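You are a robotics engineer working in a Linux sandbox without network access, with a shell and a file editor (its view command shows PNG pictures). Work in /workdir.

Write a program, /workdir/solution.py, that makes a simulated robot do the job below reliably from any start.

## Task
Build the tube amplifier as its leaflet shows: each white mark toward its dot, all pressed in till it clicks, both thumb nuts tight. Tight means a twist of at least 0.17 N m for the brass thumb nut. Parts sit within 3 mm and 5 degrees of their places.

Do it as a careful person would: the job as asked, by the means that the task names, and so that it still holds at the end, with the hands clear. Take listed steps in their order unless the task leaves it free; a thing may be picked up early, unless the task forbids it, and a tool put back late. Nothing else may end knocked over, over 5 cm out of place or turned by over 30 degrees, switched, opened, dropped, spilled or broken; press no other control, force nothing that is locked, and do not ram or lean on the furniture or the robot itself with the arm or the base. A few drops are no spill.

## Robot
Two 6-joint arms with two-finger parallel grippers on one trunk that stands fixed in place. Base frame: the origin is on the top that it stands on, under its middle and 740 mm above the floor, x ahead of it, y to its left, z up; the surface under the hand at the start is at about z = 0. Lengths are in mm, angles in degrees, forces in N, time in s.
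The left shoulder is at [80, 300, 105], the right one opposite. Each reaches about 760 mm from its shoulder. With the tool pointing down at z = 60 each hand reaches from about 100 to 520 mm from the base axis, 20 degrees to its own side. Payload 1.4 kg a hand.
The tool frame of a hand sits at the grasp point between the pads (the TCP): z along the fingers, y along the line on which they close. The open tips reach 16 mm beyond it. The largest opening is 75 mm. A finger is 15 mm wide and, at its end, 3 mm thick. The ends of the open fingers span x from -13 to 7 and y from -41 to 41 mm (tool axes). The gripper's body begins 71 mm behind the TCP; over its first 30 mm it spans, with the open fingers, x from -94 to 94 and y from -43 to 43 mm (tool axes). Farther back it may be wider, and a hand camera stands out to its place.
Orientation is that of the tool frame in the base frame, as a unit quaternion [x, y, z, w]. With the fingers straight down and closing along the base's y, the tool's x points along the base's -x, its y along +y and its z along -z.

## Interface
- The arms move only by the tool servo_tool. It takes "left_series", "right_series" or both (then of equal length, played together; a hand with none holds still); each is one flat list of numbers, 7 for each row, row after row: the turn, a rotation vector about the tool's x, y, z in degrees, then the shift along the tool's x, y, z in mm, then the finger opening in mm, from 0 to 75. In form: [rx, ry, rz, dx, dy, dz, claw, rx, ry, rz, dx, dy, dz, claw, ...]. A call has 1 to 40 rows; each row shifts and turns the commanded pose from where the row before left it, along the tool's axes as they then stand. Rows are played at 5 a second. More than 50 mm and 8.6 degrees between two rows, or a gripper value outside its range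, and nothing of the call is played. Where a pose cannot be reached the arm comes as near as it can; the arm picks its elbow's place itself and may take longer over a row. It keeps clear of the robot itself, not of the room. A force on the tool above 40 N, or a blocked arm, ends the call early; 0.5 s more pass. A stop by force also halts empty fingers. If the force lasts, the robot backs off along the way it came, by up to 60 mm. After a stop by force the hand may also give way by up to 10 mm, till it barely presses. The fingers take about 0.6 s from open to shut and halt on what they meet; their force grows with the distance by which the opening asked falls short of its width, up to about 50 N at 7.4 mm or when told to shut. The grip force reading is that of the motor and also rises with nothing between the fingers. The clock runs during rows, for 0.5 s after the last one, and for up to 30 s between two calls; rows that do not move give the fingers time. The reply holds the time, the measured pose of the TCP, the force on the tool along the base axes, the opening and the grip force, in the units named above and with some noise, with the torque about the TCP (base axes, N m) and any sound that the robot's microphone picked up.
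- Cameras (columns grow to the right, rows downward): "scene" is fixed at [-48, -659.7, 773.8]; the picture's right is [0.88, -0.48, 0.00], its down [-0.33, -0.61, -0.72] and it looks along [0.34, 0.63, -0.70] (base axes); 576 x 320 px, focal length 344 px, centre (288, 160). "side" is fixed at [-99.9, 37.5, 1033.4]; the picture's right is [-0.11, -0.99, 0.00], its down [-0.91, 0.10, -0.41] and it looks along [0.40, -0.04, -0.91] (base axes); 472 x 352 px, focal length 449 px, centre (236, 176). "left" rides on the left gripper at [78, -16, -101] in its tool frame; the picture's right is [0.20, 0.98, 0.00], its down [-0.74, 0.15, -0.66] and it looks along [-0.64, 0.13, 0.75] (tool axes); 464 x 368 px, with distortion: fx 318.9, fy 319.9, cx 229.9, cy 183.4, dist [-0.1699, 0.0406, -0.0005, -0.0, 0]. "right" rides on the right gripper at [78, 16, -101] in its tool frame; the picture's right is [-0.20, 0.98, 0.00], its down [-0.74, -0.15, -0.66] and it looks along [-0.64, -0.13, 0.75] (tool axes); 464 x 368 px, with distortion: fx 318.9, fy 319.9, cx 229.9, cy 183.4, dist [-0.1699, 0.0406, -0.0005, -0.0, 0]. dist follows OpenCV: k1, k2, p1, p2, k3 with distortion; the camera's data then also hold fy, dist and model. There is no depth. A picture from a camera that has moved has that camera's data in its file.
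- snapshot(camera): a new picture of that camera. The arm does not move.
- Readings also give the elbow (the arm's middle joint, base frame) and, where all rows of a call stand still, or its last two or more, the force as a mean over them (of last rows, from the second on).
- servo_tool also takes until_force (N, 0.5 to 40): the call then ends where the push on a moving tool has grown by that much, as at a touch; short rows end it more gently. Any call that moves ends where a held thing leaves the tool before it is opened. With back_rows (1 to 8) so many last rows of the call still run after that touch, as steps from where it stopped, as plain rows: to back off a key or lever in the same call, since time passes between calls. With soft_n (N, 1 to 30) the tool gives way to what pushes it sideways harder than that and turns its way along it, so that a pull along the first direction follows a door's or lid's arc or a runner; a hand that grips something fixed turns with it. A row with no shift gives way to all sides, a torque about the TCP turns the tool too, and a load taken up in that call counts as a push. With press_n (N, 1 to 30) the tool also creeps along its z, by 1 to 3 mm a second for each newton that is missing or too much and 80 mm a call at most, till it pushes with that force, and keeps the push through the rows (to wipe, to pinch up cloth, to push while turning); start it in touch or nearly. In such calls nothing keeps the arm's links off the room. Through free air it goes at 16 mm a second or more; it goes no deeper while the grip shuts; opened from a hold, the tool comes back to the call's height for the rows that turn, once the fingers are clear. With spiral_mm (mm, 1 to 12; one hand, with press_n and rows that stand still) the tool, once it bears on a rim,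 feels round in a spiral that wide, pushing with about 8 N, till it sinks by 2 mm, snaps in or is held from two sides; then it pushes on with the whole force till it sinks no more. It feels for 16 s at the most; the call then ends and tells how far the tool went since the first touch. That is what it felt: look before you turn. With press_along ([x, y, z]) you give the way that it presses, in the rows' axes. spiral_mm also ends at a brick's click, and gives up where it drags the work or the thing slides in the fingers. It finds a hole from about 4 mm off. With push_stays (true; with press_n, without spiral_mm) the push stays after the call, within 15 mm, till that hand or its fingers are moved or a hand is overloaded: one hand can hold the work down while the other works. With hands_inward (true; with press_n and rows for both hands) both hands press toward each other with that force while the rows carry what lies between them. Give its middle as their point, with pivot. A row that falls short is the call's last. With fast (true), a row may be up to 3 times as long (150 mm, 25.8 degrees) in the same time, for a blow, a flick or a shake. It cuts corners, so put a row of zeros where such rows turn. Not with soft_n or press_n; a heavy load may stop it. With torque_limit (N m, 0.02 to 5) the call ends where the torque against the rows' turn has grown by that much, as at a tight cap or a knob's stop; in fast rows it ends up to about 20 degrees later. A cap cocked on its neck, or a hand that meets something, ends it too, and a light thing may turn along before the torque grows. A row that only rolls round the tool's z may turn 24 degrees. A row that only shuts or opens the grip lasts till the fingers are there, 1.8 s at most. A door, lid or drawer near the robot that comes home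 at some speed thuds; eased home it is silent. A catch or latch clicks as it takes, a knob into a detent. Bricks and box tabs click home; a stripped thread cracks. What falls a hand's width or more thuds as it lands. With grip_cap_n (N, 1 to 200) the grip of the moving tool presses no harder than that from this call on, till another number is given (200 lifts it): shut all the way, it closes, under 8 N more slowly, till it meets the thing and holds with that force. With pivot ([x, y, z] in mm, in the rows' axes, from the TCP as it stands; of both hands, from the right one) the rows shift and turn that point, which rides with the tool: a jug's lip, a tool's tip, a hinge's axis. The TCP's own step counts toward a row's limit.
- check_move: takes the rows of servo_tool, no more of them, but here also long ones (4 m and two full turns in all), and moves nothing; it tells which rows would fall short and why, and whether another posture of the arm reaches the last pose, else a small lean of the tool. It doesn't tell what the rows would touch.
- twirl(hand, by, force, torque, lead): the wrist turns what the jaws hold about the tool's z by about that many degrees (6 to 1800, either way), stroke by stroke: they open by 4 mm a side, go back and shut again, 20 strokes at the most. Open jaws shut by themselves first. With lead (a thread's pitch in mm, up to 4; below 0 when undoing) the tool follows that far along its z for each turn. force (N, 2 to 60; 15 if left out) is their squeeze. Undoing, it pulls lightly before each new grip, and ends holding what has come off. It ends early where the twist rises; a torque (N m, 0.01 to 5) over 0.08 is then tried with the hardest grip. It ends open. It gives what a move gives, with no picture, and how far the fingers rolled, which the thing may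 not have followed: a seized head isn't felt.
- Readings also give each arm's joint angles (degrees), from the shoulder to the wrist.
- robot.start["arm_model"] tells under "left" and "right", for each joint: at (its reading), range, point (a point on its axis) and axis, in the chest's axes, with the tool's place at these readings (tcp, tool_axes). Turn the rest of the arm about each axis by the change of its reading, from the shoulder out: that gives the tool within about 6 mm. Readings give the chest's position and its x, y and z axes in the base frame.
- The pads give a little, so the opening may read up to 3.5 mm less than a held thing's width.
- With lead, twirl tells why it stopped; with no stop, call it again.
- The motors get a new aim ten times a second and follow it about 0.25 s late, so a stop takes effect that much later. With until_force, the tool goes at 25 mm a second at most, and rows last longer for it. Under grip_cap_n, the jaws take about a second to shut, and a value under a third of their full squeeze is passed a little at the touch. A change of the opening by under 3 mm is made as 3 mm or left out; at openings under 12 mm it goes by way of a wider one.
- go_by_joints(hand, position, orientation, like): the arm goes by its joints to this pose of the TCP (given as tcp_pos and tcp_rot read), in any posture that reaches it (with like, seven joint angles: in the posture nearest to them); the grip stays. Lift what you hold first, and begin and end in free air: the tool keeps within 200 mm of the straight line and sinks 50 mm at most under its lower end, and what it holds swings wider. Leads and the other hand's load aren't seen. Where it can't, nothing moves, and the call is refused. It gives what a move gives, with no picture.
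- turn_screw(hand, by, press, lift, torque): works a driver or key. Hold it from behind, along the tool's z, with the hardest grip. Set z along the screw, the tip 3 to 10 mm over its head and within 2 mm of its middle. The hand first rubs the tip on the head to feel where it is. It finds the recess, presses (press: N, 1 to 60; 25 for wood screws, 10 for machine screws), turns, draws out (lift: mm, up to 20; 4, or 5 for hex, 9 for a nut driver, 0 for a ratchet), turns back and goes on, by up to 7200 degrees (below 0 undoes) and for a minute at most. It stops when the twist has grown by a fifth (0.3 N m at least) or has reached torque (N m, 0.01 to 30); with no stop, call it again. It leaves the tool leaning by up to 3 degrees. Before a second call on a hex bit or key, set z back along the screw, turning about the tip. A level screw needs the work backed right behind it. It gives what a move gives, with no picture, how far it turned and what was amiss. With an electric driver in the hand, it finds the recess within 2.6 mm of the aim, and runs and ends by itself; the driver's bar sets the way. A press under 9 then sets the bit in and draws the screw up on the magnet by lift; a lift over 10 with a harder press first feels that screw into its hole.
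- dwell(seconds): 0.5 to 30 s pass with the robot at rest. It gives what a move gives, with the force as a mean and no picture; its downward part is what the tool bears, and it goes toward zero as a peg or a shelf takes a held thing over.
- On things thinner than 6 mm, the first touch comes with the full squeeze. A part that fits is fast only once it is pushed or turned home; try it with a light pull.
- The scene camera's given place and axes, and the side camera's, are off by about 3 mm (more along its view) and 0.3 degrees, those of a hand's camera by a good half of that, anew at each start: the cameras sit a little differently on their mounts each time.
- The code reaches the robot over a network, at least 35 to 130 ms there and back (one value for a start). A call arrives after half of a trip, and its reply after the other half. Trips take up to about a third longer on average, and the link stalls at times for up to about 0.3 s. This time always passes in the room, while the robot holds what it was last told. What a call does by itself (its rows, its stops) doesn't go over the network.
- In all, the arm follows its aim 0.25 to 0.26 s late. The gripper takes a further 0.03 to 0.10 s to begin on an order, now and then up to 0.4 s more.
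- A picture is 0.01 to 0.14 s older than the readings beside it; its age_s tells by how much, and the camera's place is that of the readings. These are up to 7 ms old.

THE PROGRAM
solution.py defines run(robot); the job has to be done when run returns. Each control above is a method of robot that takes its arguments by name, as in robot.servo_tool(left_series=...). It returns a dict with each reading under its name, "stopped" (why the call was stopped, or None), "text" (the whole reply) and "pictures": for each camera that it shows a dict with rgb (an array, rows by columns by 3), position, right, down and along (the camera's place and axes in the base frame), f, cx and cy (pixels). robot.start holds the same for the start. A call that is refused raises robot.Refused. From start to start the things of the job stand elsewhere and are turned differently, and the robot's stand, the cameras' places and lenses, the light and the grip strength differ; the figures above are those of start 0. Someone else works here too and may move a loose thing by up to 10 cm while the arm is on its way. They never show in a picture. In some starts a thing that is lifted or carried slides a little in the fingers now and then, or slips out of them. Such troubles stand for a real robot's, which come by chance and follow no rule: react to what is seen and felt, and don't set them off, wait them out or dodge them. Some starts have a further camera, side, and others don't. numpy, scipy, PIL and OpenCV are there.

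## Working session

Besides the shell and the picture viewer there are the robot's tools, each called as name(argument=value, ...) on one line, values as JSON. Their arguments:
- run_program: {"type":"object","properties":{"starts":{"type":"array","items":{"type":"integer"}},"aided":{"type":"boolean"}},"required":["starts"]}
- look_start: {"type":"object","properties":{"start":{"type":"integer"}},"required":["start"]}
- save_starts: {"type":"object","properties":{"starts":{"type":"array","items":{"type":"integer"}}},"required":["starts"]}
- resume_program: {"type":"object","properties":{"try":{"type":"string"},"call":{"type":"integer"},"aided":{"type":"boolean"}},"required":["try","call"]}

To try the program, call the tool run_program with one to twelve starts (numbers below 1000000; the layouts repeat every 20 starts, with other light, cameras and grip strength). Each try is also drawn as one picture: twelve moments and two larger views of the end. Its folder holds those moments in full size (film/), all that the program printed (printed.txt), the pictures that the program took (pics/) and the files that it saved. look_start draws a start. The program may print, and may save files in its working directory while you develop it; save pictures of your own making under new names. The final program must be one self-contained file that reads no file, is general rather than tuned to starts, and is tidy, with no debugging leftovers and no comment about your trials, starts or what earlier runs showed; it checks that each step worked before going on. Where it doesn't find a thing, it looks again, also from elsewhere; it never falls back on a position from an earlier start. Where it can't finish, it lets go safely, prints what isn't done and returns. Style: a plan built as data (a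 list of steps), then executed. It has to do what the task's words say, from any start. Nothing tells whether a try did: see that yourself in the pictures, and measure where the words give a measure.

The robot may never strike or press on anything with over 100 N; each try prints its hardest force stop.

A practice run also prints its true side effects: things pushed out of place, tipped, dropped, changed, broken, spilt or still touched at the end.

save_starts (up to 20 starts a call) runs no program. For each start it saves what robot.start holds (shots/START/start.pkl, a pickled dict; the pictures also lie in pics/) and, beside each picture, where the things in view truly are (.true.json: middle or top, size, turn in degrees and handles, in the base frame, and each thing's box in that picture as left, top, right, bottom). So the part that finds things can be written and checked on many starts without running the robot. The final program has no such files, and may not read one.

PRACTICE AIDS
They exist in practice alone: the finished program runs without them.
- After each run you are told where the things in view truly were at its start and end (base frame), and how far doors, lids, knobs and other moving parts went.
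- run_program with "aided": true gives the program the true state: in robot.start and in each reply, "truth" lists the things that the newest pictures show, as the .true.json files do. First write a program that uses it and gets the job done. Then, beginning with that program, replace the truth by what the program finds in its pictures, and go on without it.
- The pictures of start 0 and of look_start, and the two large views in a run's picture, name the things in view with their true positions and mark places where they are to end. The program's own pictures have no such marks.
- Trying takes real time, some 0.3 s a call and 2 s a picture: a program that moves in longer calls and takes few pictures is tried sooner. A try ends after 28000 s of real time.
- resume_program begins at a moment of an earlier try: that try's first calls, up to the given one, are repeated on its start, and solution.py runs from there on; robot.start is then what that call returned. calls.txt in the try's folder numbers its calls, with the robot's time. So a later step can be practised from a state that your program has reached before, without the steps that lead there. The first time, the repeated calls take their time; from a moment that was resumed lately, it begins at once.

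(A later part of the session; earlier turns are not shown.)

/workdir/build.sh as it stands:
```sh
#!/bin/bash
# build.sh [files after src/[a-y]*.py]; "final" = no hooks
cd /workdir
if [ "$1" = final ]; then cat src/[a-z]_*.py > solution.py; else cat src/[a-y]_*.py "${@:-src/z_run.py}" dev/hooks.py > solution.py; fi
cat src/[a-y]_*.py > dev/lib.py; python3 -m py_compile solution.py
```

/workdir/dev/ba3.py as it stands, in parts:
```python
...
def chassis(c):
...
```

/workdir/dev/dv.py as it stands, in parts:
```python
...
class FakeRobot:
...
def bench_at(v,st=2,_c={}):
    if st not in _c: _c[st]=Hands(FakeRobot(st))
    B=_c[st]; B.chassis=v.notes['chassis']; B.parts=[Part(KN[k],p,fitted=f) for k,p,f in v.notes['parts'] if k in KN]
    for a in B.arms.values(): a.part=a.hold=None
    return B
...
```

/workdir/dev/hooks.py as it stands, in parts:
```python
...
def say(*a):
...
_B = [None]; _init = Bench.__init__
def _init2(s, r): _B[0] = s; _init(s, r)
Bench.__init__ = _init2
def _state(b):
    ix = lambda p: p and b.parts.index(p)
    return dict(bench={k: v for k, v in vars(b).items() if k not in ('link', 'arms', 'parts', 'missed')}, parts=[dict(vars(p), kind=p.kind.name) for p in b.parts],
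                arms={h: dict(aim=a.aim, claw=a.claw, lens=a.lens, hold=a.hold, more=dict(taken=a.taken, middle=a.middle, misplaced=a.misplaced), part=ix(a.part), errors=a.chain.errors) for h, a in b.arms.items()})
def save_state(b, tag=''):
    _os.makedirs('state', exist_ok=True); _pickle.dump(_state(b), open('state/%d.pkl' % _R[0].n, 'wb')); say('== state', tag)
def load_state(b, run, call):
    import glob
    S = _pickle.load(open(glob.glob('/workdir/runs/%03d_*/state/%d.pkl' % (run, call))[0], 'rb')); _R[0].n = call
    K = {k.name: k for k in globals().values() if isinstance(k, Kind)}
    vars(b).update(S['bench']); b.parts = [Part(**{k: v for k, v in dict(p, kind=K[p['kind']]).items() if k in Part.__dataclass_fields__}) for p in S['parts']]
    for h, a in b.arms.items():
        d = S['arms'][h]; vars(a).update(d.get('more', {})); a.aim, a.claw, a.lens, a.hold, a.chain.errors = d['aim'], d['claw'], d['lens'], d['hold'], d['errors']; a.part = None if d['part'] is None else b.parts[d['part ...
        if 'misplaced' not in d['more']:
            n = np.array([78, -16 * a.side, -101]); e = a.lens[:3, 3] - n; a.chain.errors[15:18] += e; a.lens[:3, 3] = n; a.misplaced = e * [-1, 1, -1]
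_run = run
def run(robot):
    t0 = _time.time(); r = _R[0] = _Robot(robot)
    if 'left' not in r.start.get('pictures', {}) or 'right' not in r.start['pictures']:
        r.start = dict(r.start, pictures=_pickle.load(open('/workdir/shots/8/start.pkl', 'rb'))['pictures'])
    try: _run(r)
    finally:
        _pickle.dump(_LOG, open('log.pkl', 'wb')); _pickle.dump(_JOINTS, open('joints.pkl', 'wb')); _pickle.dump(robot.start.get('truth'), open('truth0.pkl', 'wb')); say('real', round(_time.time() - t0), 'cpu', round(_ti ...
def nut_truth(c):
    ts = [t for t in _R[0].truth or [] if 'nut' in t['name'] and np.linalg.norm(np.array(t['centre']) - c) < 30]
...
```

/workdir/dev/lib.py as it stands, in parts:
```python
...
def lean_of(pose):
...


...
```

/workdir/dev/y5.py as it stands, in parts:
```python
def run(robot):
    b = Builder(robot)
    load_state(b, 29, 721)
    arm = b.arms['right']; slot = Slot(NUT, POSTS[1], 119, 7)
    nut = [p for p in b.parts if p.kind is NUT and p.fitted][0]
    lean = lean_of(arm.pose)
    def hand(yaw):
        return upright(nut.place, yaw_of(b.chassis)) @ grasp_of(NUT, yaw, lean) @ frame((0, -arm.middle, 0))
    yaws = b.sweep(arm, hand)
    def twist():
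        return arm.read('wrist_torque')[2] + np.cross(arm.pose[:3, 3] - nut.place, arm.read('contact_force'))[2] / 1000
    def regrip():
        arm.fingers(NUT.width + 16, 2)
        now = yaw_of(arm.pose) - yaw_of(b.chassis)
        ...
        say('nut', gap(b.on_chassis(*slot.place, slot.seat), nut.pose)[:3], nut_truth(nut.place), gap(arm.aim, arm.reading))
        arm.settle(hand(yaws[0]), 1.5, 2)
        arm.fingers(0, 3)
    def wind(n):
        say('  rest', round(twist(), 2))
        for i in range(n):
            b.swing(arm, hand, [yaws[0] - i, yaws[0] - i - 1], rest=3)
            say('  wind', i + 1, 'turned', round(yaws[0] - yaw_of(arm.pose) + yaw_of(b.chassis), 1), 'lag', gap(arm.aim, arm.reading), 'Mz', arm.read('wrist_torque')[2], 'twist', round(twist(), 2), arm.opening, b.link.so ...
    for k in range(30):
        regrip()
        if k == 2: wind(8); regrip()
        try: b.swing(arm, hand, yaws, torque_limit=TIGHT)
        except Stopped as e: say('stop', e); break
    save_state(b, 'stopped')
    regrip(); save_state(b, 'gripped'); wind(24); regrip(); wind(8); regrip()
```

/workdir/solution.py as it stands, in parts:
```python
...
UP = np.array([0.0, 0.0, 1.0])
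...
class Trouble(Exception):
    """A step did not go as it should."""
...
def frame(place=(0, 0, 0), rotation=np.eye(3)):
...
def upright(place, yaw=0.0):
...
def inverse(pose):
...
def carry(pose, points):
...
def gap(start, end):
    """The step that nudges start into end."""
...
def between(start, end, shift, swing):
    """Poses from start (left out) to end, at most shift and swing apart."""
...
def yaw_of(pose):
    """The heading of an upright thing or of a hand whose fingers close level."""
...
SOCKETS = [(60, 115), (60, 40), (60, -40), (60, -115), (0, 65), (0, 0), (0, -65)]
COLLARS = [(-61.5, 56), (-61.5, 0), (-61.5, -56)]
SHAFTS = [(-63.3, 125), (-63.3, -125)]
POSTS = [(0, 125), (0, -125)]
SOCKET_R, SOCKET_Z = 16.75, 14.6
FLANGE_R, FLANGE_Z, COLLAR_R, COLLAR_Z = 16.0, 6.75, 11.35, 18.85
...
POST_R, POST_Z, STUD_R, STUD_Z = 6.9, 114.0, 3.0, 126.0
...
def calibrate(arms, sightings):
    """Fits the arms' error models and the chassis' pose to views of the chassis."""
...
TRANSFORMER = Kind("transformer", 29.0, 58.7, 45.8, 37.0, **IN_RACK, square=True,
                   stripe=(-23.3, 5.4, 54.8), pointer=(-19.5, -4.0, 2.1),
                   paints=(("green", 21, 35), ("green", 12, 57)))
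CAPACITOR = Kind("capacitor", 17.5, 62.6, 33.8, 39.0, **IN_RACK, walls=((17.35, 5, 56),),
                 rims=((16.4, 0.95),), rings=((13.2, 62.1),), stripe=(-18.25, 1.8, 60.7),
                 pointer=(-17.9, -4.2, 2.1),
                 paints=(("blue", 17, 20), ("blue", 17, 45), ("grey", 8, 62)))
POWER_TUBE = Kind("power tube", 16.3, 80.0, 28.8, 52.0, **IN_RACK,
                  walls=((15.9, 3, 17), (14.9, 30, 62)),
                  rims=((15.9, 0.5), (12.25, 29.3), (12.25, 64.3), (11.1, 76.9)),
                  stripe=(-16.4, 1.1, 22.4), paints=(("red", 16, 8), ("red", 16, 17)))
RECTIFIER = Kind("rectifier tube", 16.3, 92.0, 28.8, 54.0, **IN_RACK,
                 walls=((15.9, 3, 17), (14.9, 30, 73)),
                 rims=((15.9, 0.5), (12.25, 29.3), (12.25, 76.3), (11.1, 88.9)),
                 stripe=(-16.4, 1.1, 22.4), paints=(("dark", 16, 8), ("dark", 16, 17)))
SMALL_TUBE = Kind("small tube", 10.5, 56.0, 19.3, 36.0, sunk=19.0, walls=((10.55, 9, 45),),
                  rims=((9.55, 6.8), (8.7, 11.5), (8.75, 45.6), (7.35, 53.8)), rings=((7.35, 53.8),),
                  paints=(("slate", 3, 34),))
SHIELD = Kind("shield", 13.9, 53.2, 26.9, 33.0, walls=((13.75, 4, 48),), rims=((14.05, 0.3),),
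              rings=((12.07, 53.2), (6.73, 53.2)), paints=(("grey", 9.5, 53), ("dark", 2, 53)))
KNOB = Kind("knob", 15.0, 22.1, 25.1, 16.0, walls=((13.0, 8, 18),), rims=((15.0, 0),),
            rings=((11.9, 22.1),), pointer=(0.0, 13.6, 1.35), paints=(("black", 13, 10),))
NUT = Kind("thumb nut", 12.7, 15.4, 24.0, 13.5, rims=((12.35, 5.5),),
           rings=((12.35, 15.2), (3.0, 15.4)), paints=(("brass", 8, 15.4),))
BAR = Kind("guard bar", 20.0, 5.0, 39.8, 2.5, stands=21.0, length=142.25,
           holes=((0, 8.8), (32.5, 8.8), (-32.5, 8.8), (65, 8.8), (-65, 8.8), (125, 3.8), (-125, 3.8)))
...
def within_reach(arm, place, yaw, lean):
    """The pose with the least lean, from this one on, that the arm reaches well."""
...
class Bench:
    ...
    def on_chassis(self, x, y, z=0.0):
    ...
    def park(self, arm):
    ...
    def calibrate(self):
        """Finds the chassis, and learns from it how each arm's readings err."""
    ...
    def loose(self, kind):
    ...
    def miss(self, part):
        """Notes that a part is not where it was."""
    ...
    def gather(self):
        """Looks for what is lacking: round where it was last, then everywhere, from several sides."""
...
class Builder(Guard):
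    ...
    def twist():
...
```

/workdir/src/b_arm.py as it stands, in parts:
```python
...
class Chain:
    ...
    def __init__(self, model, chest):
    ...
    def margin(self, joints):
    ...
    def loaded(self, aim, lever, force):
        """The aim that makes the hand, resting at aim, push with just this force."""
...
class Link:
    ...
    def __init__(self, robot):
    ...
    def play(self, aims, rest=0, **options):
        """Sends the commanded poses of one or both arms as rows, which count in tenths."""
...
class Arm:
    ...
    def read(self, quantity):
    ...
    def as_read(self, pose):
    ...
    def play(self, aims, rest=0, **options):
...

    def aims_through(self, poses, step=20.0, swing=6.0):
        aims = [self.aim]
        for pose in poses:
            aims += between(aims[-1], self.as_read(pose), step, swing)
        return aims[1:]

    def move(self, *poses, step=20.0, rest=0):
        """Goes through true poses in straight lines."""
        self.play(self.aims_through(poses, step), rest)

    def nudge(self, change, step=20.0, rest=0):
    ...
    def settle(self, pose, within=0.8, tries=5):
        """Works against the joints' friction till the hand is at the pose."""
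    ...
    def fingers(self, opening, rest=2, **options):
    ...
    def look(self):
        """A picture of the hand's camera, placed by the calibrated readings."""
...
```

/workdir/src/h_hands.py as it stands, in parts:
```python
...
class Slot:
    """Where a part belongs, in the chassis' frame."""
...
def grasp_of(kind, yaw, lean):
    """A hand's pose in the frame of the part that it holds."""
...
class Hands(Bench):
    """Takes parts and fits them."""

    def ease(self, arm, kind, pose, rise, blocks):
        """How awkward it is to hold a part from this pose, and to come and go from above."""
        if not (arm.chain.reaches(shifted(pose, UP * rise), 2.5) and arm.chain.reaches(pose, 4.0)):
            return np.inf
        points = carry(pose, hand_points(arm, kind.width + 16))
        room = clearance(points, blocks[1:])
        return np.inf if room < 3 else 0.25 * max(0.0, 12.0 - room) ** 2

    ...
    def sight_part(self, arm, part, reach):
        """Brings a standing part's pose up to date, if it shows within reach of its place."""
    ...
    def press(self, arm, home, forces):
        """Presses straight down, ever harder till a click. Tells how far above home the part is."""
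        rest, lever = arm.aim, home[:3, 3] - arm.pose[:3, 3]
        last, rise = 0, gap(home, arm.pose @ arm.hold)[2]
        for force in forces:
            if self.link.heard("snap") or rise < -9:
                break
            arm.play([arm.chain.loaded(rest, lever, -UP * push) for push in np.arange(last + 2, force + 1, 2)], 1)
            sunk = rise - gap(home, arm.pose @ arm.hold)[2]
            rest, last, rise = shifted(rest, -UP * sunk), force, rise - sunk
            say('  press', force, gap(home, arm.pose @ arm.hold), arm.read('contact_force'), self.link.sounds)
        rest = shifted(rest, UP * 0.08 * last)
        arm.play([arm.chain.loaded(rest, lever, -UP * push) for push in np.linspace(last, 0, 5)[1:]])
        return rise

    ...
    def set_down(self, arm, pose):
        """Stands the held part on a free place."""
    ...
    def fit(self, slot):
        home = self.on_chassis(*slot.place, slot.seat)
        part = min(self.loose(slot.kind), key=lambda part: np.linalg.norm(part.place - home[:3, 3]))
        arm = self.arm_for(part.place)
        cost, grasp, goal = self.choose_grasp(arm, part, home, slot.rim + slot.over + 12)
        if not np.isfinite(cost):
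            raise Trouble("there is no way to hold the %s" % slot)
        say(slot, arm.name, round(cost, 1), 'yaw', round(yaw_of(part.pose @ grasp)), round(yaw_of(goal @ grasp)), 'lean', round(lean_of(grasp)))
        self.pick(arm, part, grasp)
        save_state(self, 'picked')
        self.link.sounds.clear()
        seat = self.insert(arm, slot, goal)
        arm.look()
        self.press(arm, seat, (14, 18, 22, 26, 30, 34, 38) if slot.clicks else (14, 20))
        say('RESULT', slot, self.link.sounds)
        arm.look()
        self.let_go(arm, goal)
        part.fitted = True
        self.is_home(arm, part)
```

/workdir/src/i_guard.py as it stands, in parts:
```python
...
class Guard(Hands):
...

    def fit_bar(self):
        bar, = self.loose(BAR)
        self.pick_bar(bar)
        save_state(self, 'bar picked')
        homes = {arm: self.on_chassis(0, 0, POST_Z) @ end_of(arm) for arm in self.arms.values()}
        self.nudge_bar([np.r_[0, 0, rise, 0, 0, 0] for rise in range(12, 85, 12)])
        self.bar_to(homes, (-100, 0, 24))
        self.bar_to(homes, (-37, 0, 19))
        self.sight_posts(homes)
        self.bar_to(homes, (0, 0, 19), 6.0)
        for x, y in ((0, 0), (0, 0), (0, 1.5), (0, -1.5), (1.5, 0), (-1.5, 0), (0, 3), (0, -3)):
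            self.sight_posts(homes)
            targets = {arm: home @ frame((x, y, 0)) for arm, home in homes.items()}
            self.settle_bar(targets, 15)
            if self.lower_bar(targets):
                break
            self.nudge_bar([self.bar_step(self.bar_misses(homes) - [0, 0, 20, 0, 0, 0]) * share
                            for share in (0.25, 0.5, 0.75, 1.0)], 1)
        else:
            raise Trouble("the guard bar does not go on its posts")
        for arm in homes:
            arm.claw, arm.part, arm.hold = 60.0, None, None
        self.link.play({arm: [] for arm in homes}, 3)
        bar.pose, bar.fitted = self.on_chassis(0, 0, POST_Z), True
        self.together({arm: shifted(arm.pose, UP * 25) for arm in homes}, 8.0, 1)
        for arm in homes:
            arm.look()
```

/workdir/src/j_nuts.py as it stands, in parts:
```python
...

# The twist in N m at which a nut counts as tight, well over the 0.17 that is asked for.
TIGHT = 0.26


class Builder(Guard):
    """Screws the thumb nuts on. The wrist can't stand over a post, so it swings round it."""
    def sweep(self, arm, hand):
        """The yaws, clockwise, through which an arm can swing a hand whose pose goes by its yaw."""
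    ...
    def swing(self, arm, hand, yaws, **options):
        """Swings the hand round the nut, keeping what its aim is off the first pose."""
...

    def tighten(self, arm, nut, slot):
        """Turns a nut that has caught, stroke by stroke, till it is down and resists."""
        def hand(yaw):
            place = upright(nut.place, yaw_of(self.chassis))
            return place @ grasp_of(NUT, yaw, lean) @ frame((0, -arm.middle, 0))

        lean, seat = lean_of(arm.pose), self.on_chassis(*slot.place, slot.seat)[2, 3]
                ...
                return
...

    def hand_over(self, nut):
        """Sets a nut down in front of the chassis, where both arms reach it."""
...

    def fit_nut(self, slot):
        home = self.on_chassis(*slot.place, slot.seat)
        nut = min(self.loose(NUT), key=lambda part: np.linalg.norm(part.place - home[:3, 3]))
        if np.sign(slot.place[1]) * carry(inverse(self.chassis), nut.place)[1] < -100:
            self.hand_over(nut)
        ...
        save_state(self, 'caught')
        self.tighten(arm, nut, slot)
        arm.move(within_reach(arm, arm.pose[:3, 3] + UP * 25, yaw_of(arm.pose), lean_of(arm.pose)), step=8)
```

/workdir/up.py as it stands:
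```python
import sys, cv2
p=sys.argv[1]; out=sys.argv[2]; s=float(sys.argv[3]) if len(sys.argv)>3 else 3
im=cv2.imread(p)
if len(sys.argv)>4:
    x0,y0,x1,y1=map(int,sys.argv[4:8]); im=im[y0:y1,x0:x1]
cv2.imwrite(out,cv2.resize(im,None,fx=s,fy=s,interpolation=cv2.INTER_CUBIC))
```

```bash
cd /workdir; cut -c1-200 runs/030_start2/out.txt
```

```text
[725] nut [3.5 2.  4.6] ([356.0, -153.0, 192.0], 62.0, [185.0, 200.0]) [ 0.2  2.7 -2.6  0.4 -0.3  0.1]
[732] nut [3.1 1.9 4.4] ([356.0, -153.0, 192.0], -57.0, [184.0, 199.0]) [ 0.1  2.7 -1.8 -0.1 -0.6  0.2]
[739] nut [3.4 1.8 4.1] ([356.0, -153.0, 192.0], -174.0, [184.0, 199.0]) [-0.   2.2 -2.   0.2 -0.7  0.1]
[742]   rest -0.03
[743]   wind 1 turned 0.3 lag [ 0.1  3.2 -1.8  0.5 -0.2  0.8] Mz 0.02 twist 0.02 24.5 []
[744]   wind 2 turned 1.1 lag [ 0.1  3.2 -1.8  0.6 -0.1  1.1] Mz 0.05 twist 0.05 24.5 []
[745]   wind 3 turned 1.7 lag [ 0.1  3.2 -1.8  0.7 -0.1  1.5] Mz 0.08 twist 0.08 24.5 []
[746]   wind 4 turned 3.2 lag [-0.4  3.9 -1.9  0.5 -0.1  1.1] Mz 0.11 twist 0.11 24.5 []
[747]   wind 5 turned 4.1 lag [-0.3  3.4 -2.   0.6 -0.1  1.2] Mz 0.04 twist 0.05 24.5 []
[748]   wind 6 turned 5.4 lag [-0.5  3.7 -2.1  0.5 -0.   1. ] Mz 0.09 twist 0.09 24.2 []
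[749]   wind 7 turned 6.6 lag [-0.4  3.4 -2.1  0.7 -0.1  0.8] Mz 0.08 twist 0.08 24.2 []
[750]   wind 8 turned 7.5 lag [-0.4  3.4 -2.1  0.5  0.2  1. ] Mz 0.03 twist 0.03 24.2 []
[754] nut [3.2 2.4 4. ] ([356.0, -153.0, 191.0], 178.0, [184.0, 199.0]) [-0.8  3.1 -1.4  0.3 -0.4  0.4]
[761] nut [3.3 2.6 3.7] ([356.0, -153.0, 191.0], 57.0, [184.0, 199.0]) [ 0.3  3.7 -1.4  0.2 -0.3  0.6]
[769] nut [3.  3.5 3.3] ([356.0, -153.0, 191.0], -65.0, [183.0, 198.0]) [-0.6  3.3 -1.6  0.4 -0.3  0.3]
[777] nut [3.4 1.7 3.2] ([356.0, -153.0, 190.0], 177.0, [183.0, 198.0]) [-0.2  2.3 -2.6  0.3 -0.6  0.4]
[785] nut [2.9 3.7 2.5] [] [ 0.7  2.4 -1.2  0.2 -0.3  0.3]
[791] nut [3.4 3.1 2.1] [] [ 0.2  3.3 -1.8  0.  -0.5  0.4]
[798] nut [3.5 2.5 2.1] [] [ 0.7  2.1 -1.5  0.2 -0.3  0.4]
[806] nut [3.7 2.6 1.6] ([357.0, -153.0, 189.0], 54.0, [182.0, 197.0]) [ 0.1  2.8 -2.3  0.2 -0.5  0.3]
[813] nut [3.6 2.9 1. ] [] [ 0.6  2.8 -1.1  0.2 -0.3  0.5]
[821] nut [3.7 2.8 0.6] ([357.0, -153.0, 188.0], 173.0, [181.0, 196.0]) [-0.3  2.3 -1.6  0.2 -0.3  0.2]
[828] nut [3.5 3.3 0.6] ([357.0, -153.0, 188.0], 52.0, [181.0, 196.0]) [ 0.5  3.1 -1.9 -0.  -0.5  0.3]
[836] nut [4.  3.  0.1] ([357.0, -153.0, 188.0], -70.0, [180.0, 195.0]) [ 0.1  2.1 -2.1 -0.1 -0.6  0.1]
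[844] nut [ 3.8  3.3 -0.5] ([357.0, -153.0, 187.0], 170.0, [180.0, 195.0]) [ 0.5  2.5 -1.6 -0.  -0.4  0.2]
[852] nut [ 3.6  3.7 -0.9] ([357.0, -153.0, 187.0], 51.0, [180.0, 195.0]) [-0.2  3.3 -1.1  0.1 -0.5  0.1]
[859] nut [ 3.9  3.5 -1.3] ([357.0, -153.0, 187.0], -70.0, [179.0, 194.0]) [ 0.6  2.9 -2.   0.  -0.5  0.3]
[866] nut [ 3.6  2.9 -1.4] ([357.0, -153.0, 186.0], 172.0, [179.0, 194.0]) [-0.4  2.1 -2.  -0.1 -0.5  0.2]
[870] stop stopped in row 3 (right hand): the torque grew by the amount asked; the commanded pose is now the measured one
[870] == state stopped
[874] nut [ 3.8  3.4 -1.6] ([357.0, -153.0, 186.0], 167.0, [179.0, 194.0]) [-1.3  0.3  1.1  0.3 -0.3  0.2]
[876] == state gripped
[876]   rest -0.04
[877]   wind 1 turned 0.1 lag [-1.   0.8  0.4  0.3 -0.1  1.1] Mz 0.03 twist 0.03 23.8 []
[878]   wind 2 turned 0.9 lag [-1.   0.9  0.4  0.4 -0.   1.3] Mz -0.03 twist -0.03 23.8 []
[879]   wind 3 turned 2.5 lag [-1.5  1.4  0.6  0.4  0.1  0.8] Mz -0.01 twist -0.01 23.5 []
[880]   wind 4 turned 3.1 lag [-0.9  0.6  0.4  0.3  0.1  1.1] Mz -0.02 twist -0.02 23.5 []
[881]   wind 5 turned 4.0 lag [-1.1  1.2  0.3  0.3 -0.   1.3] Mz 0.04 twist 0.04 23.2 []
[882]   wind 6 turned 4.3 lag [-1.2  1.2  0.3  0.3  0.1  2. ] Mz 0.07 twist 0.07 23.2 []
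[883]   wind 7 turned 5.1 lag [-1.1  1.2  0.2  0.4 -0.   2.3] Mz 0.13 twist 0.13 23.2 []
[884]   wind 8 turned 6.2 lag [-0.9  0.9  0.2  0.3 -0.   2.2] Mz 0.24 twist 0.24 23.0 []
[885]   wind 9 turned 7.2 lag [-1.   1.2  0.2  0.4 -0.1  2.3] Mz 0.23 twist 0.23 23.0 []
[886]   wind 10 turned 8.1 lag [-1.   1.1  0.1  0.4 -0.1  2.4] Mz 0.23 twist 0.23 23.0 []
[887]   wind 11 turned 9.0 lag [-1.3  1.6  0.1  0.3  0.   2.5] Mz 0.24 twist 0.24 23.0 []
[888]   wind 12 turned 9.9 lag [-1.3  1.6 -0.   0.5 -0.2  2.6] Mz 0.32 twist 0.32 23.0 []
[889]   wind 13 turned 10.6 lag [-1.1  1.4 -0.   0.4 -0.1  2.9] Mz 0.27 twist 0.27 23.0 []
[890]   wind 14 turned 12.0 lag [-1.1  1.4 -0.   0.3  0.   2.6] Mz 0.32 twist 0.32 23.0 []
[891]   wind 15 turned 13.0 lag [-1.   1.1 -0.1  0.5  0.   2.7] Mz 0.29 twist 0.3 23.0 []
[892]   wind 16 turned 13.7 lag [-1.2  1.4 -0.1  0.4 -0.   3. ] Mz 0.32 twist 0.32 23.0 []
[893]   wind 17 turned 14.7 lag [-1.1  1.3 -0.2  0.6 -0.1  3. ] Mz 0.31 twist 0.31 23.0 []
[894]   wind 18 turned 15.9 lag [-1.3  1.6 -0.2  0.5 -0.2  2.9] Mz 0.35 twist 0.35 23.0 []
[895]   wind 19 turned 16.5 lag [-1.3  1.6 -0.2  0.3 -0.   3.3] Mz 0.33 twist 0.33 23.0 []
[896]   wind 20 turned 17.9 lag [-1.4  1.6 -0.3  0.6 -0.2  2.9] Mz 0.33 twist 0.33 23.0 []
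[897]   wind 21 turned 18.5 lag [-1.4  1.7 -0.3  0.2 -0.1  3.3] Mz 0.37 twist 0.37 23.0 []
[898]   wind 22 turned 19.5 lag [-1.4  1.7 -0.3  0.3  0.   3.4] Mz 0.4 twist 0.4 23.0 []
[899]   wind 23 turned 20.5 lag [-1.3  1.4 -0.3  0.3  0.   3.4] Mz 0.44 twist 0.44 23.0 []
[900]   wind 24 turned 21.5 lag [-1.2  1.3 -0.3  0.2  0.1  3.5] Mz 0.4 twist 0.4 23.0 []
[904] nut [ 3.7  3.2 -1.5] ([357.0, -153.0, 186.0], 154.0, [179.0, 194.0]) [-0.9 -0.3  0.1  0.  -0.5  0.4]
[905]   rest 0.01
[906]   wind 1 turned -0.3 lag [-0.2 -0.   0.3  0.1 -0.4  1.4] Mz 0.09 twist 0.09 24.8 []
[907]   wind 2 turned 0.1 lag [-0.3  0.2  0.3  0.1 -0.3  2. ] Mz 0.24 twist 0.25 24.8 []
[908]   wind 3 turned 1.1 lag [-0.5  1.1  0.2  0.3 -0.5  2. ] Mz 0.24 twist 0.24 24.8 []
[909]   wind 4 turned 2.1 lag [-0.1 -0.1  0.1  0.  -0.4  2.1] Mz 0.19 twist 0.19 24.8 []
[910]   wind 5 turned 3.2 lag [-0.4  0.9 -0.1  0.2 -0.4  1.9] Mz 0.19 twist 0.19 24.8 []
[911]   wind 6 turned 4.3 lag [-0.3  0.8 -0.1  0.2 -0.2  1.9] Mz 0.23 twist 0.23 24.5 []
[912]   wind 7 turned 5.5 lag [-0.3  0.9 -0.2  0.5 -0.3  1.8] Mz 0.11 twist 0.11 24.5 []
[913]   wind 8 turned 6.1 lag [-0.4  1.  -0.2  0.3 -0.1  2.2] Mz 0.22 twist 0.22 24.5 []
[917] nut [ 3.8  3.3 -1.7] ([356.0, -153.0, 186.0], 153.0, [179.0, 194.0]) [-1.4  0.5  1.  -0.1 -0.3  0.2]
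[919] real 714 cpu 4
```

```bash
cd /workdir; ./p <<'E'
sub('dev/y5.py','load_state(b, 29, 721)','load_state(b, 30, 876)')
sub('dev/y5.py','lean = lean_of(arm.pose)','lean = 28')
cut('dev/y5.py','    for k in range(30):',None,'''    wind(36); regrip(); wind(20); regrip()
''')
sub('dev/y5.py','[yaws[0] - i, yaws[0] - i - 1]','[yaws[0] - 2 * i, yaws[0] - 2 * i - 2]')
E
./build.sh dev/y5.py
```

```text
(no output)
```

resume_program(try="030_start2", call=876, aided=true)

```text
start 2: the program ran to its end; ended at 1215 s after 69 calls; force stops 0; side effects: tube nut0 is still touched; picture: runs/031_start2/film.png
truly, at the start (base frame, mm): amplifier chassis middle [357.0, -28.0, 97.0], turned -91.0 degrees; guard bar middle [205.0, -25.0, 24.0], turned -91.0 degrees; output transformer middle [427.0, 349.0, 47.0], turned -74.0 degrees; can capacitor middle [426.0, 274.0, 49.0], turned -88.0 degrees; red-based power tube middle [425.0, 199.0, 58.0], turned -102.0 degrees; control knob middle [272.0, 352.0, 20.0], turned -116.0 degrees; output transformer middle [417.0, -332.0, 47.0], turned -69.0 degrees; can capacitor middle [416.0, -407.0, 49.0], turned -83.0 degrees; red-based power tube middle [418.0, -257.0, 58.0], turned -97.0 degrees; control knob middle [261.0, -404.0, 20.0], turned -111.0 degrees; black-based rectifier tube middle [343.0, -255.0, 64.0], turned -64.0 degrees; small tube middle [350.0, 201.0, 37.0], turned -78.0 degrees; tube shield middle [271.0, 277.0, 36.0], turned -92.0 degrees; small tube middle [351.0, 276.0, 37.0], turned -106.0 degrees; tube shield middle [262.0, -329.0, 36.0], turned -120.0 degrees; small tube middle [342.0, -330.0, 37.0], turned -73.0 degrees
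truly, at the end (base frame, mm): amplifier chassis middle [357.0, -28.0, 97.0], turned -91.0 degrees; guard bar middle [359.0, -29.0, 176.0], turned -91.0 degrees; output transformer middle [421.0, 86.0, 96.0], turned -90.0 degrees; can capacitor middle [419.0, 11.0, 98.0], turned -91.0 degrees; red-based power tube middle [360.0, 37.0, 107.0], turned -91.0 degrees; control knob middle [297.0, 98.0, 72.0], turned -91.0 degrees; output transformer middle [417.0, -144.0, 96.0], turned -91.0 degrees; can capacitor middle [418.0, -69.0, 98.0], turned -91.0 degrees; red-based power tube middle [357.0, -93.0, 107.0], turned -91.0 degrees; control knob middle [292.0, -151.0, 72.0], turned -91.0 degrees; black-based rectifier tube middle [359.0, -28.0, 113.0], turned -92.0 degrees; tube shield middle [297.0, -26.0, 93.0], turned -92.0 degrees; tube shield middle [296.0, -83.0, 93.0], turned -142.0 degrees; small tube middle [296.0, -83.0, 88.0], turned -84.0 degrees; tube shield middle [298.0, 30.0, 93.0], turned -68.0 degrees; brass thumb nut middle [356.0, -153.0, 186.0], turned 135.0 degrees
```

```bash
cd /workdir; cut -c1-200 runs/031_start2/out.txt | sed 's/lag \[.*\] Mz/Mz/'
```

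```text
[876]   rest -0.08
[877]   wind 1 turned 6.1 Mz 0.01 twist 0.01 23.8 []
[878]   wind 2 turned 8.0 Mz -0.01 twist -0.01 23.5 []
[879]   wind 3 turned 9.6 Mz 0.04 twist 0.04 23.2 []
[880]   wind 4 turned 10.9 Mz 0.17 twist 0.17 23.0 []
[881]   wind 5 turned 13.0 Mz 0.23 twist 0.23 23.0 []
[882]   wind 6 turned 14.6 Mz 0.29 twist 0.29 23.0 []
[883]   wind 7 turned 16.5 Mz 0.25 twist 0.25 23.0 []
[884]   wind 8 turned 18.3 Mz 0.29 twist 0.29 23.0 []
[885]   wind 9 turned 20.2 Mz 0.32 twist 0.33 23.0 []
[886]   wind 10 turned 22.0 Mz 0.36 twist 0.36 23.0 []
[887]   wind 11 turned 24.2 Mz 0.41 twist 0.41 23.0 []
[888]   wind 12 turned 26.0 Mz 0.4 twist 0.4 23.0 []
[889]   wind 13 turned 27.9 Mz 0.42 twist 0.42 23.2 []
[890]   wind 14 turned 29.5 Mz 0.51 twist 0.51 23.2 []
[891]   wind 15 turned 31.4 Mz 0.54 twist 0.54 23.2 []
[892]   wind 16 turned 33.3 Mz 0.55 twist 0.55 23.2 []
[893]   wind 17 turned 35.2 Mz 0.56 twist 0.56 23.2 []
[894]   wind 18 turned 37.2 Mz 0.56 twist 0.56 23.5 []
[895]   wind 19 turned 39.4 Mz 0.58 twist 0.58 23.5 []
[896]   wind 20 turned 41.4 Mz 0.59 twist 0.59 23.8 []
[897]   wind 21 turned 43.5 Mz 0.6 twist 0.6 24.0 []
[898]   wind 22 turned 45.5 Mz 0.55 twist 0.55 24.0 []
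[899]   wind 23 turned 47.5 Mz 0.51 twist 0.51 24.0 []
[900]   wind 24 turned 49.6 Mz 0.59 twist 0.59 24.2 []
[901]   wind 25 turned 51.8 Mz 0.51 twist 0.51 24.5 []
[902]   wind 26 turned 53.6 Mz 0.46 twist 0.46 24.5 []
[903]   wind 27 turned 56.1 Mz 0.41 twist 0.41 24.8 []
[904]   wind 28 turned 58.6 Mz 0.37 twist 0.37 24.8 []
[905]   wind 29 turned 60.2 Mz 0.33 twist 0.33 24.8 []
[906]   wind 30 turned 62.8 Mz 0.33 twist 0.33 24.8 []
[907]   wind 31 turned 65.0 Mz 0.31 twist 0.31 24.8 []
[908]   wind 32 turned 67.1 Mz 0.23 twist 0.23 24.8 []
[909]   wind 33 turned 69.5 Mz 0.18 twist 0.18 24.5 []
[910]   wind 34 turned 71.5 Mz 0.15 twist 0.15 24.5 []
[911]   wind 35 turned 74.0 Mz 0.05 twist 0.05 24.2 []
[912]   wind 36 turned 76.5 Mz 0.0 twist 0.0 24.0 []
[916] nut [ 3.8  3.4 -1.6] ([356.0, -153.0, 186.0], 139.0, [179.0, 194.0]) [-1.   0.6  1.4  0.  -0.6  0.6]
[919]   rest 0.21
[920]   wind 1 turned -0.0 Mz 0.36 twist 0.37 23.8 []
[921]   wind 2 turned 0.9 Mz 0.52 twist 0.52 23.8 []
[922]   wind 3 turned 2.8 Mz 0.5 twist 0.51 23.8 []
[923]   wind 4 turned 4.6 Mz 0.49 twist 0.49 24.0 []
[924]   wind 5 turned 7.1 Mz 0.52 twist 0.52 24.0 []
[925]   wind 6 turned 9.1 Mz 0.42 twist 0.42 24.2 []
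[926]   wind 7 turned 11.2 Mz 0.41 twist 0.41 24.5 []
[927]   wind 8 turned 13.3 Mz 0.39 twist 0.4 24.5 []
[928]   wind 9 turned 15.3 Mz 0.42 twist 0.43 24.8 []
[929]   wind 10 turned 17.2 Mz 0.38 twist 0.38 24.8 []
[930]   wind 11 turned 19.8 Mz 0.34 twist 0.34 24.8 []
[931]   wind 12 turned 21.9 Mz 0.16 twist 0.16 24.8 []
[932]   wind 13 turned 24.1 Mz 0.26 twist 0.26 24.8 []
[933]   wind 14 turned 26.0 Mz 0.21 twist 0.21 24.8 []
[934]   wind 15 turned 28.4 Mz 0.2 twist 0.2 24.8 []
[935]   wind 16 turned 30.8 Mz 0.11 twist 0.11 24.5 []
[936]   wind 17 turned 32.9 Mz 0.18 twist 0.18 24.5 []
[937]   wind 18 turned 35.1 Mz -0.03 twist -0.03 24.2 []
[938]   wind 19 turned 37.7 Mz -0.07 twist -0.07 24.0 []
[939]   wind 20 turned 40.3 Mz -0.1 twist -0.1 23.5 []
[943] nut [ 3.8  3.4 -1.6] ([356.0, -153.0, 186.0], 135.0, [179.0, 194.0]) [-1.3  0.8  0.6  0.2 -0.5  0.4]
[945] real 352 cpu 1
```

```bash
cd /workdir
python3 up.py shots/3/pics/000_side.png a.png 3 2>/dev/null || ls shots/3/pics; ls v | head -30
```

```text
a.png
b.png
```

View /workdir/runs/029_start2/film.png

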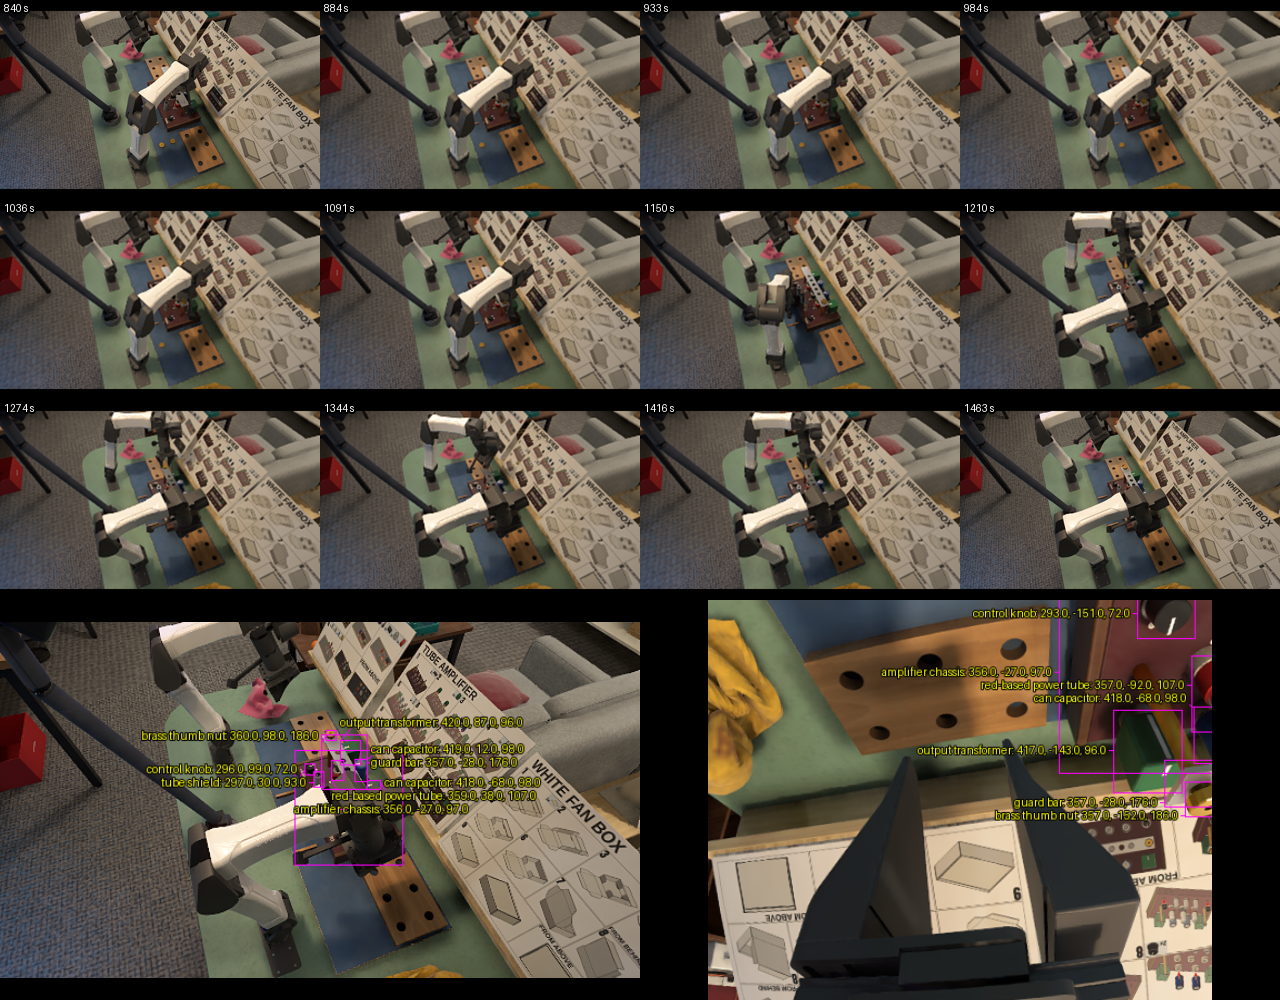

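```bash
cd /workdir; ./p <<'E'
sub('src/j_nuts.py','''# The twist in N m at which a nut counts as tight, well over the 0.17 that is asked for.
TIGHT = 0.26
''','''# The twists in N m at which a stroke ends, and to which a nut is then wound: 0.17 and a margin.
SNUG, TIGHT = 0.26, 0.31
''')
cut('src/j_nuts.py','    def tighten(','    def hand_over','''    def wind(self, arm, hand, yaws, twist):
        """Turns the gripped nut slowly till it resists with this twist. Tells whether it did."""
        twists = [0.0]
        for yaw in np.arange(yaws[0], yaws[-1], -2.5):
            self.swing(arm, hand, [yaw, yaw - 2.5], rest=3)
            twists.append(arm.read("wrist_torque")[2])
            if np.mean(twists[-2:]) >= twist or len(twists) > 24 and max(twists) < 0.6 * twist:
                break
        say('  wound', round(twist, 2), np.array(twists) * 100)
        return np.mean(twists[-2:]) >= twist

    def tighten(self, arm, nut, slot):
        """Turns a nut that has caught, stroke by stroke, till it is down and tight."""
        def hand(yaw):
            place = upright(nut.place, yaw_of(self.chassis))
            return place @ grasp_of(NUT, yaw, lean) @ frame((0, -arm.middle, 0))

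        lean, frictions, snug = lean_of(arm.pose), [0.05], False
        yaws = self.sweep(arm, hand)
        for count in range(45):
            arm.fingers(NUT.width + 16, 2)
            now = yaw_of(arm.pose) - yaw_of(self.chassis)
            arm.move(*map(hand, np.linspace(now, yaws[0], int(abs(now - yaws[0]) / 7.5) + 2)), swing=8.3, rest=1)
            if count % 3 == 0 or snug:
                if not self.sight_part(arm, nut, 5):
                    raise Trouble("the %s is not on its stud" % slot)
                say('  nut', count, gap(self.on_chassis(*slot.place, slot.seat), nut.pose)[:3], nut_truth(nut.place))
            arm.settle(hand(yaws[0]), 2.0, 2)
            arm.fingers(0, 3)
            if snug and self.wind(arm, hand, yaws, TIGHT + max(0.0, np.median(frictions))):
                return
            if snug:
                snug = False
                continue
            try:
                self.swing(arm, hand, yaws, torque_limit=SNUG)
                frictions.append(arm.read("wrist_torque")[2])
            except Stopped as stop:
                snug = True
                say('  stop', count, yaws[0] - yaw_of(arm.pose) + yaw_of(self.chassis))
        raise Trouble("the %s does not get tight" % slot)

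''')
sub('src/j_nuts.py','''        self.tighten(arm, nut, slot)
''','''        self.tighten(arm, nut, slot)
        arm.fingers(NUT.width + 16, 2)
''')
sub('src/j_nuts.py','''        nut = min(self.loose(NUT), key=lambda part: np.linalg.norm(part.place - home[:3, 3]))
''','''        nut = self.part_for(slot)
''')
sub('src/b_arm.py','''    def move(self, *poses, step=20.0, rest=0):
        """Goes through true poses in straight lines."""
        self.play(self.aims_through(poses, step), rest)
''','''    def move(self, *poses, step=20.0, swing=6.0, rest=0):
        """Goes through true poses in straight lines."""
        aims = [self.aim]
        for pose in poses:
            aims += between(aims[-1], self.as_read(pose), step, swing)
        self.play(aims[1:], rest)
''')
cut('src/b_arm.py','    def aims_through','    def move','')
sub('src/h_hands.py','''        part = min(self.loose(slot.kind), key=lambda part: np.linalg.norm(part.place - home[:3, 3]))
''','''        part = self.part_for(slot)
''')
sub('src/h_hands.py','''    def ease(self''','''    def __init__(self, robot, slots):
        super().__init__(robot)
        self.empty = list(slots)

    def part_for(self, slot):
        """The loose part that is as far to the left among its like as the slot is among the empty ones."""
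        rank = sum(other.kind is slot.kind and other.place[1] < slot.place[1] for other in self.empty)
        parts = sorted(self.loose(slot.kind), key=lambda part: carry(inverse(self.chassis), part.place)[1])
        if not parts:
            raise Trouble("no %s is to be found" % slot.kind.name)
        return parts[min(rank, len(parts) - 1)]

    def ease(self''')
sub('src/h_hands.py','''            arm.play([arm.chain.loaded(rest, lever, -UP * push) for push in np.arange(last + 2, force + 1, 2)], 1)
''','''            try:
                arm.play([arm.chain.loaded(rest, lever, -UP * push) for push in np.arange(last + 2, force + 1, 2)], 1)
            except Stopped as stop:
                say('  STOP', stop)
                return gap(home, arm.pose @ arm.hold)[2]
''')
sub('src/i_guard.py','def fit_bar(self):','def fit_bar(self, slot):')
open('/workdir/src/z_run.py','w').write('''# ---------------------------------------------------------------- the plan

# The leaflet's steps in their order: what is done, and with which part at which place.
PLAN = [
    *((Builder.fit, Slot(TRANSFORMER, SOCKETS[i], SOCKET_Z, 14.4)) for i in (0, 3)),
    *((Builder.fit, Slot(CAPACITOR, SOCKETS[i], SOCKET_Z, 14.4)) for i in (2, 1)),
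    (Builder.fit, Slot(POWER_TUBE, SOCKETS[4], SOCKET_Z, 14.4)),
    (Builder.fit, Slot(RECTIFIER, SOCKETS[5], SOCKET_Z, 14.4)),
    (Builder.fit, Slot(POWER_TUBE, SOCKETS[6], SOCKET_Z, 14.4)),
    *((Builder.fit, Slot(SMALL_TUBE, COLLARS[i], 0.0, 12.1, over=5)) for i in (2, 0, 1)),
    *((Builder.fit, Slot(SHIELD, collar, FLANGE_Z, 12.1, over=36, clicks=False)) for collar in COLLARS),
    *((Builder.fit, Slot(KNOB, SHAFTS[i], 1.0, 14.3)) for i in (1, 0)),
    (Builder.fit_bar, Slot(BAR, (0, 0), POST_Z, STUD_Z - POST_Z, clicks=False)),
    *((Builder.fit_nut, Slot(NUT, POSTS[i], POST_Z + BAR.height, 7.0, clicks=False)) for i in (1, 0)),
]


def recover(builder):
    for arm in builder.arms.values():
        if arm.part is None and arm.opening > 70 or np.linalg.norm(arm.pose[:3, 3] - arm.rest) < 30:
            continue
        arm.look()
        builder.link.robot.snapshot(camera='scene')
        if arm.part and abs(arm.opening - arm.part.kind.width) > 3:
            arm.part.pose = arm.pose @ arm.hold
            if arm.part in builder.parts:
                builder.miss(arm.part)
            arm.part = arm.hold = None
        if arm.part is None:
            arm.fingers(max(arm.opening + 12, arm.claw), 2)
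        elif arm.part.kind is BAR:
            raise Trouble("bar")
        up = within_reach(arm, arm.pose[:3, 3] + UP * 35, yaw_of(arm.pose), lean_of(arm.pose))
        arm.move(up, step=8)
        arm.look()
        if arm.part:
            builder.set_down(arm, arm.part.pose)


def run(robot):
    builder = Builder(robot, [slot for _, slot in PLAN])
    if not resumed(builder):
        builder.calibrate()
        say(builder.chassis[:3, 3], yaw_of(builder.chassis), *[a.chain.errors for a in builder.arms.values()])
    for index, (action, slot) in enumerate(PLAN):
        if slot not in builder.empty:
            continue
        for attempt in range(3):
            try:
                builder.gather()
                save_state(builder, index)
                action(builder, slot)
                break
            except Trouble as trouble:
                say('TROUBLE', slot, trouble)
                save_state(builder, 'trouble')
                recover(builder)
        builder.empty.remove(slot)
    for arm in builder.arms.values():
        builder.park(arm)
''')
sub('dev/hooks.py','def _init2(s, r): _B[0] = s; _init(s, r)','def _init2(s, r): _B[0] = s; _init(s, r)')
sub('dev/hooks.py',"if k not in ('link', 'arms', 'parts', 'missed')}","if k not in ('link', 'arms', 'parts', 'missed', 'empty')}, empty=[str(s) for s in b.empty]")
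sub('dev/hooks.py',"    vars(b).update(S['bench']);","    if 'empty' in S: b.empty = [s for s in b.empty if str(s) in S['empty']]\n    vars(b).update(S['bench']);")
sub('dev/hooks.py',"def load_state(b, run, call):","""def resumed(b):
    if _R[0].start['t'] == 0: return False
    run_, call = open('/workdir/dev/resume.txt').read().split()[:2]; load_state(b, run_, int(call)); return True
def load_state(b, run, call):""")
sub('dev/hooks.py',"glob.glob('/workdir/runs/%03d_*/state/%d.pkl' % (run, call))","glob.glob('/workdir/runs/%s*/state/%d.pkl' % ('%03d_' % run if isinstance(run, int) else run + '/../' + run, call))")
sub('dev/hooks.py',"'/workdir/runs/%s*/state/%d.pkl' % ('%03d_' % run if isinstance(run, int) else run + '/../' + run, call)","'/workdir/runs/%s/state/%d.pkl' % ('%03d_*' % run if isinstance(run, int) else run, call)")
sub('dev/hooks.py',"    try: _run(r)\n","    try: _run(r)\n    except Exception:\n        import traceback; say('CRASH', traceback.format_exc())\n")
sub('dev/dv.py','_c[st]=Hands(FakeRobot(st))','_c[st]=Builder(FakeRobot(st),[])')
E
./build.sh && python3 -c "
import solution as s
print([str(x) for _,x in s.PLAN])"; nproc; free -g | head -2; df -h /workdir | tail -1; du -sh runs
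```

```text
['left transformer', 'right transformer', 'right capacitor', 'left capacitor', 'left power tube', 'middle rectifier tube', 'right power tube', 'right small tube', 'left small tube', 'middle small tube', 'left shield', 'middle shield', 'right shield', 'right knob', 'left knob', 'middle guard bar', 'right thumb nut', 'left thumb nut']
2
               total        used        free      shared  buff/cache   available
Mem:               3           0           3           0           0           3
/dev/vda        252G  2.2G   79G   3% /
694M	runs
```

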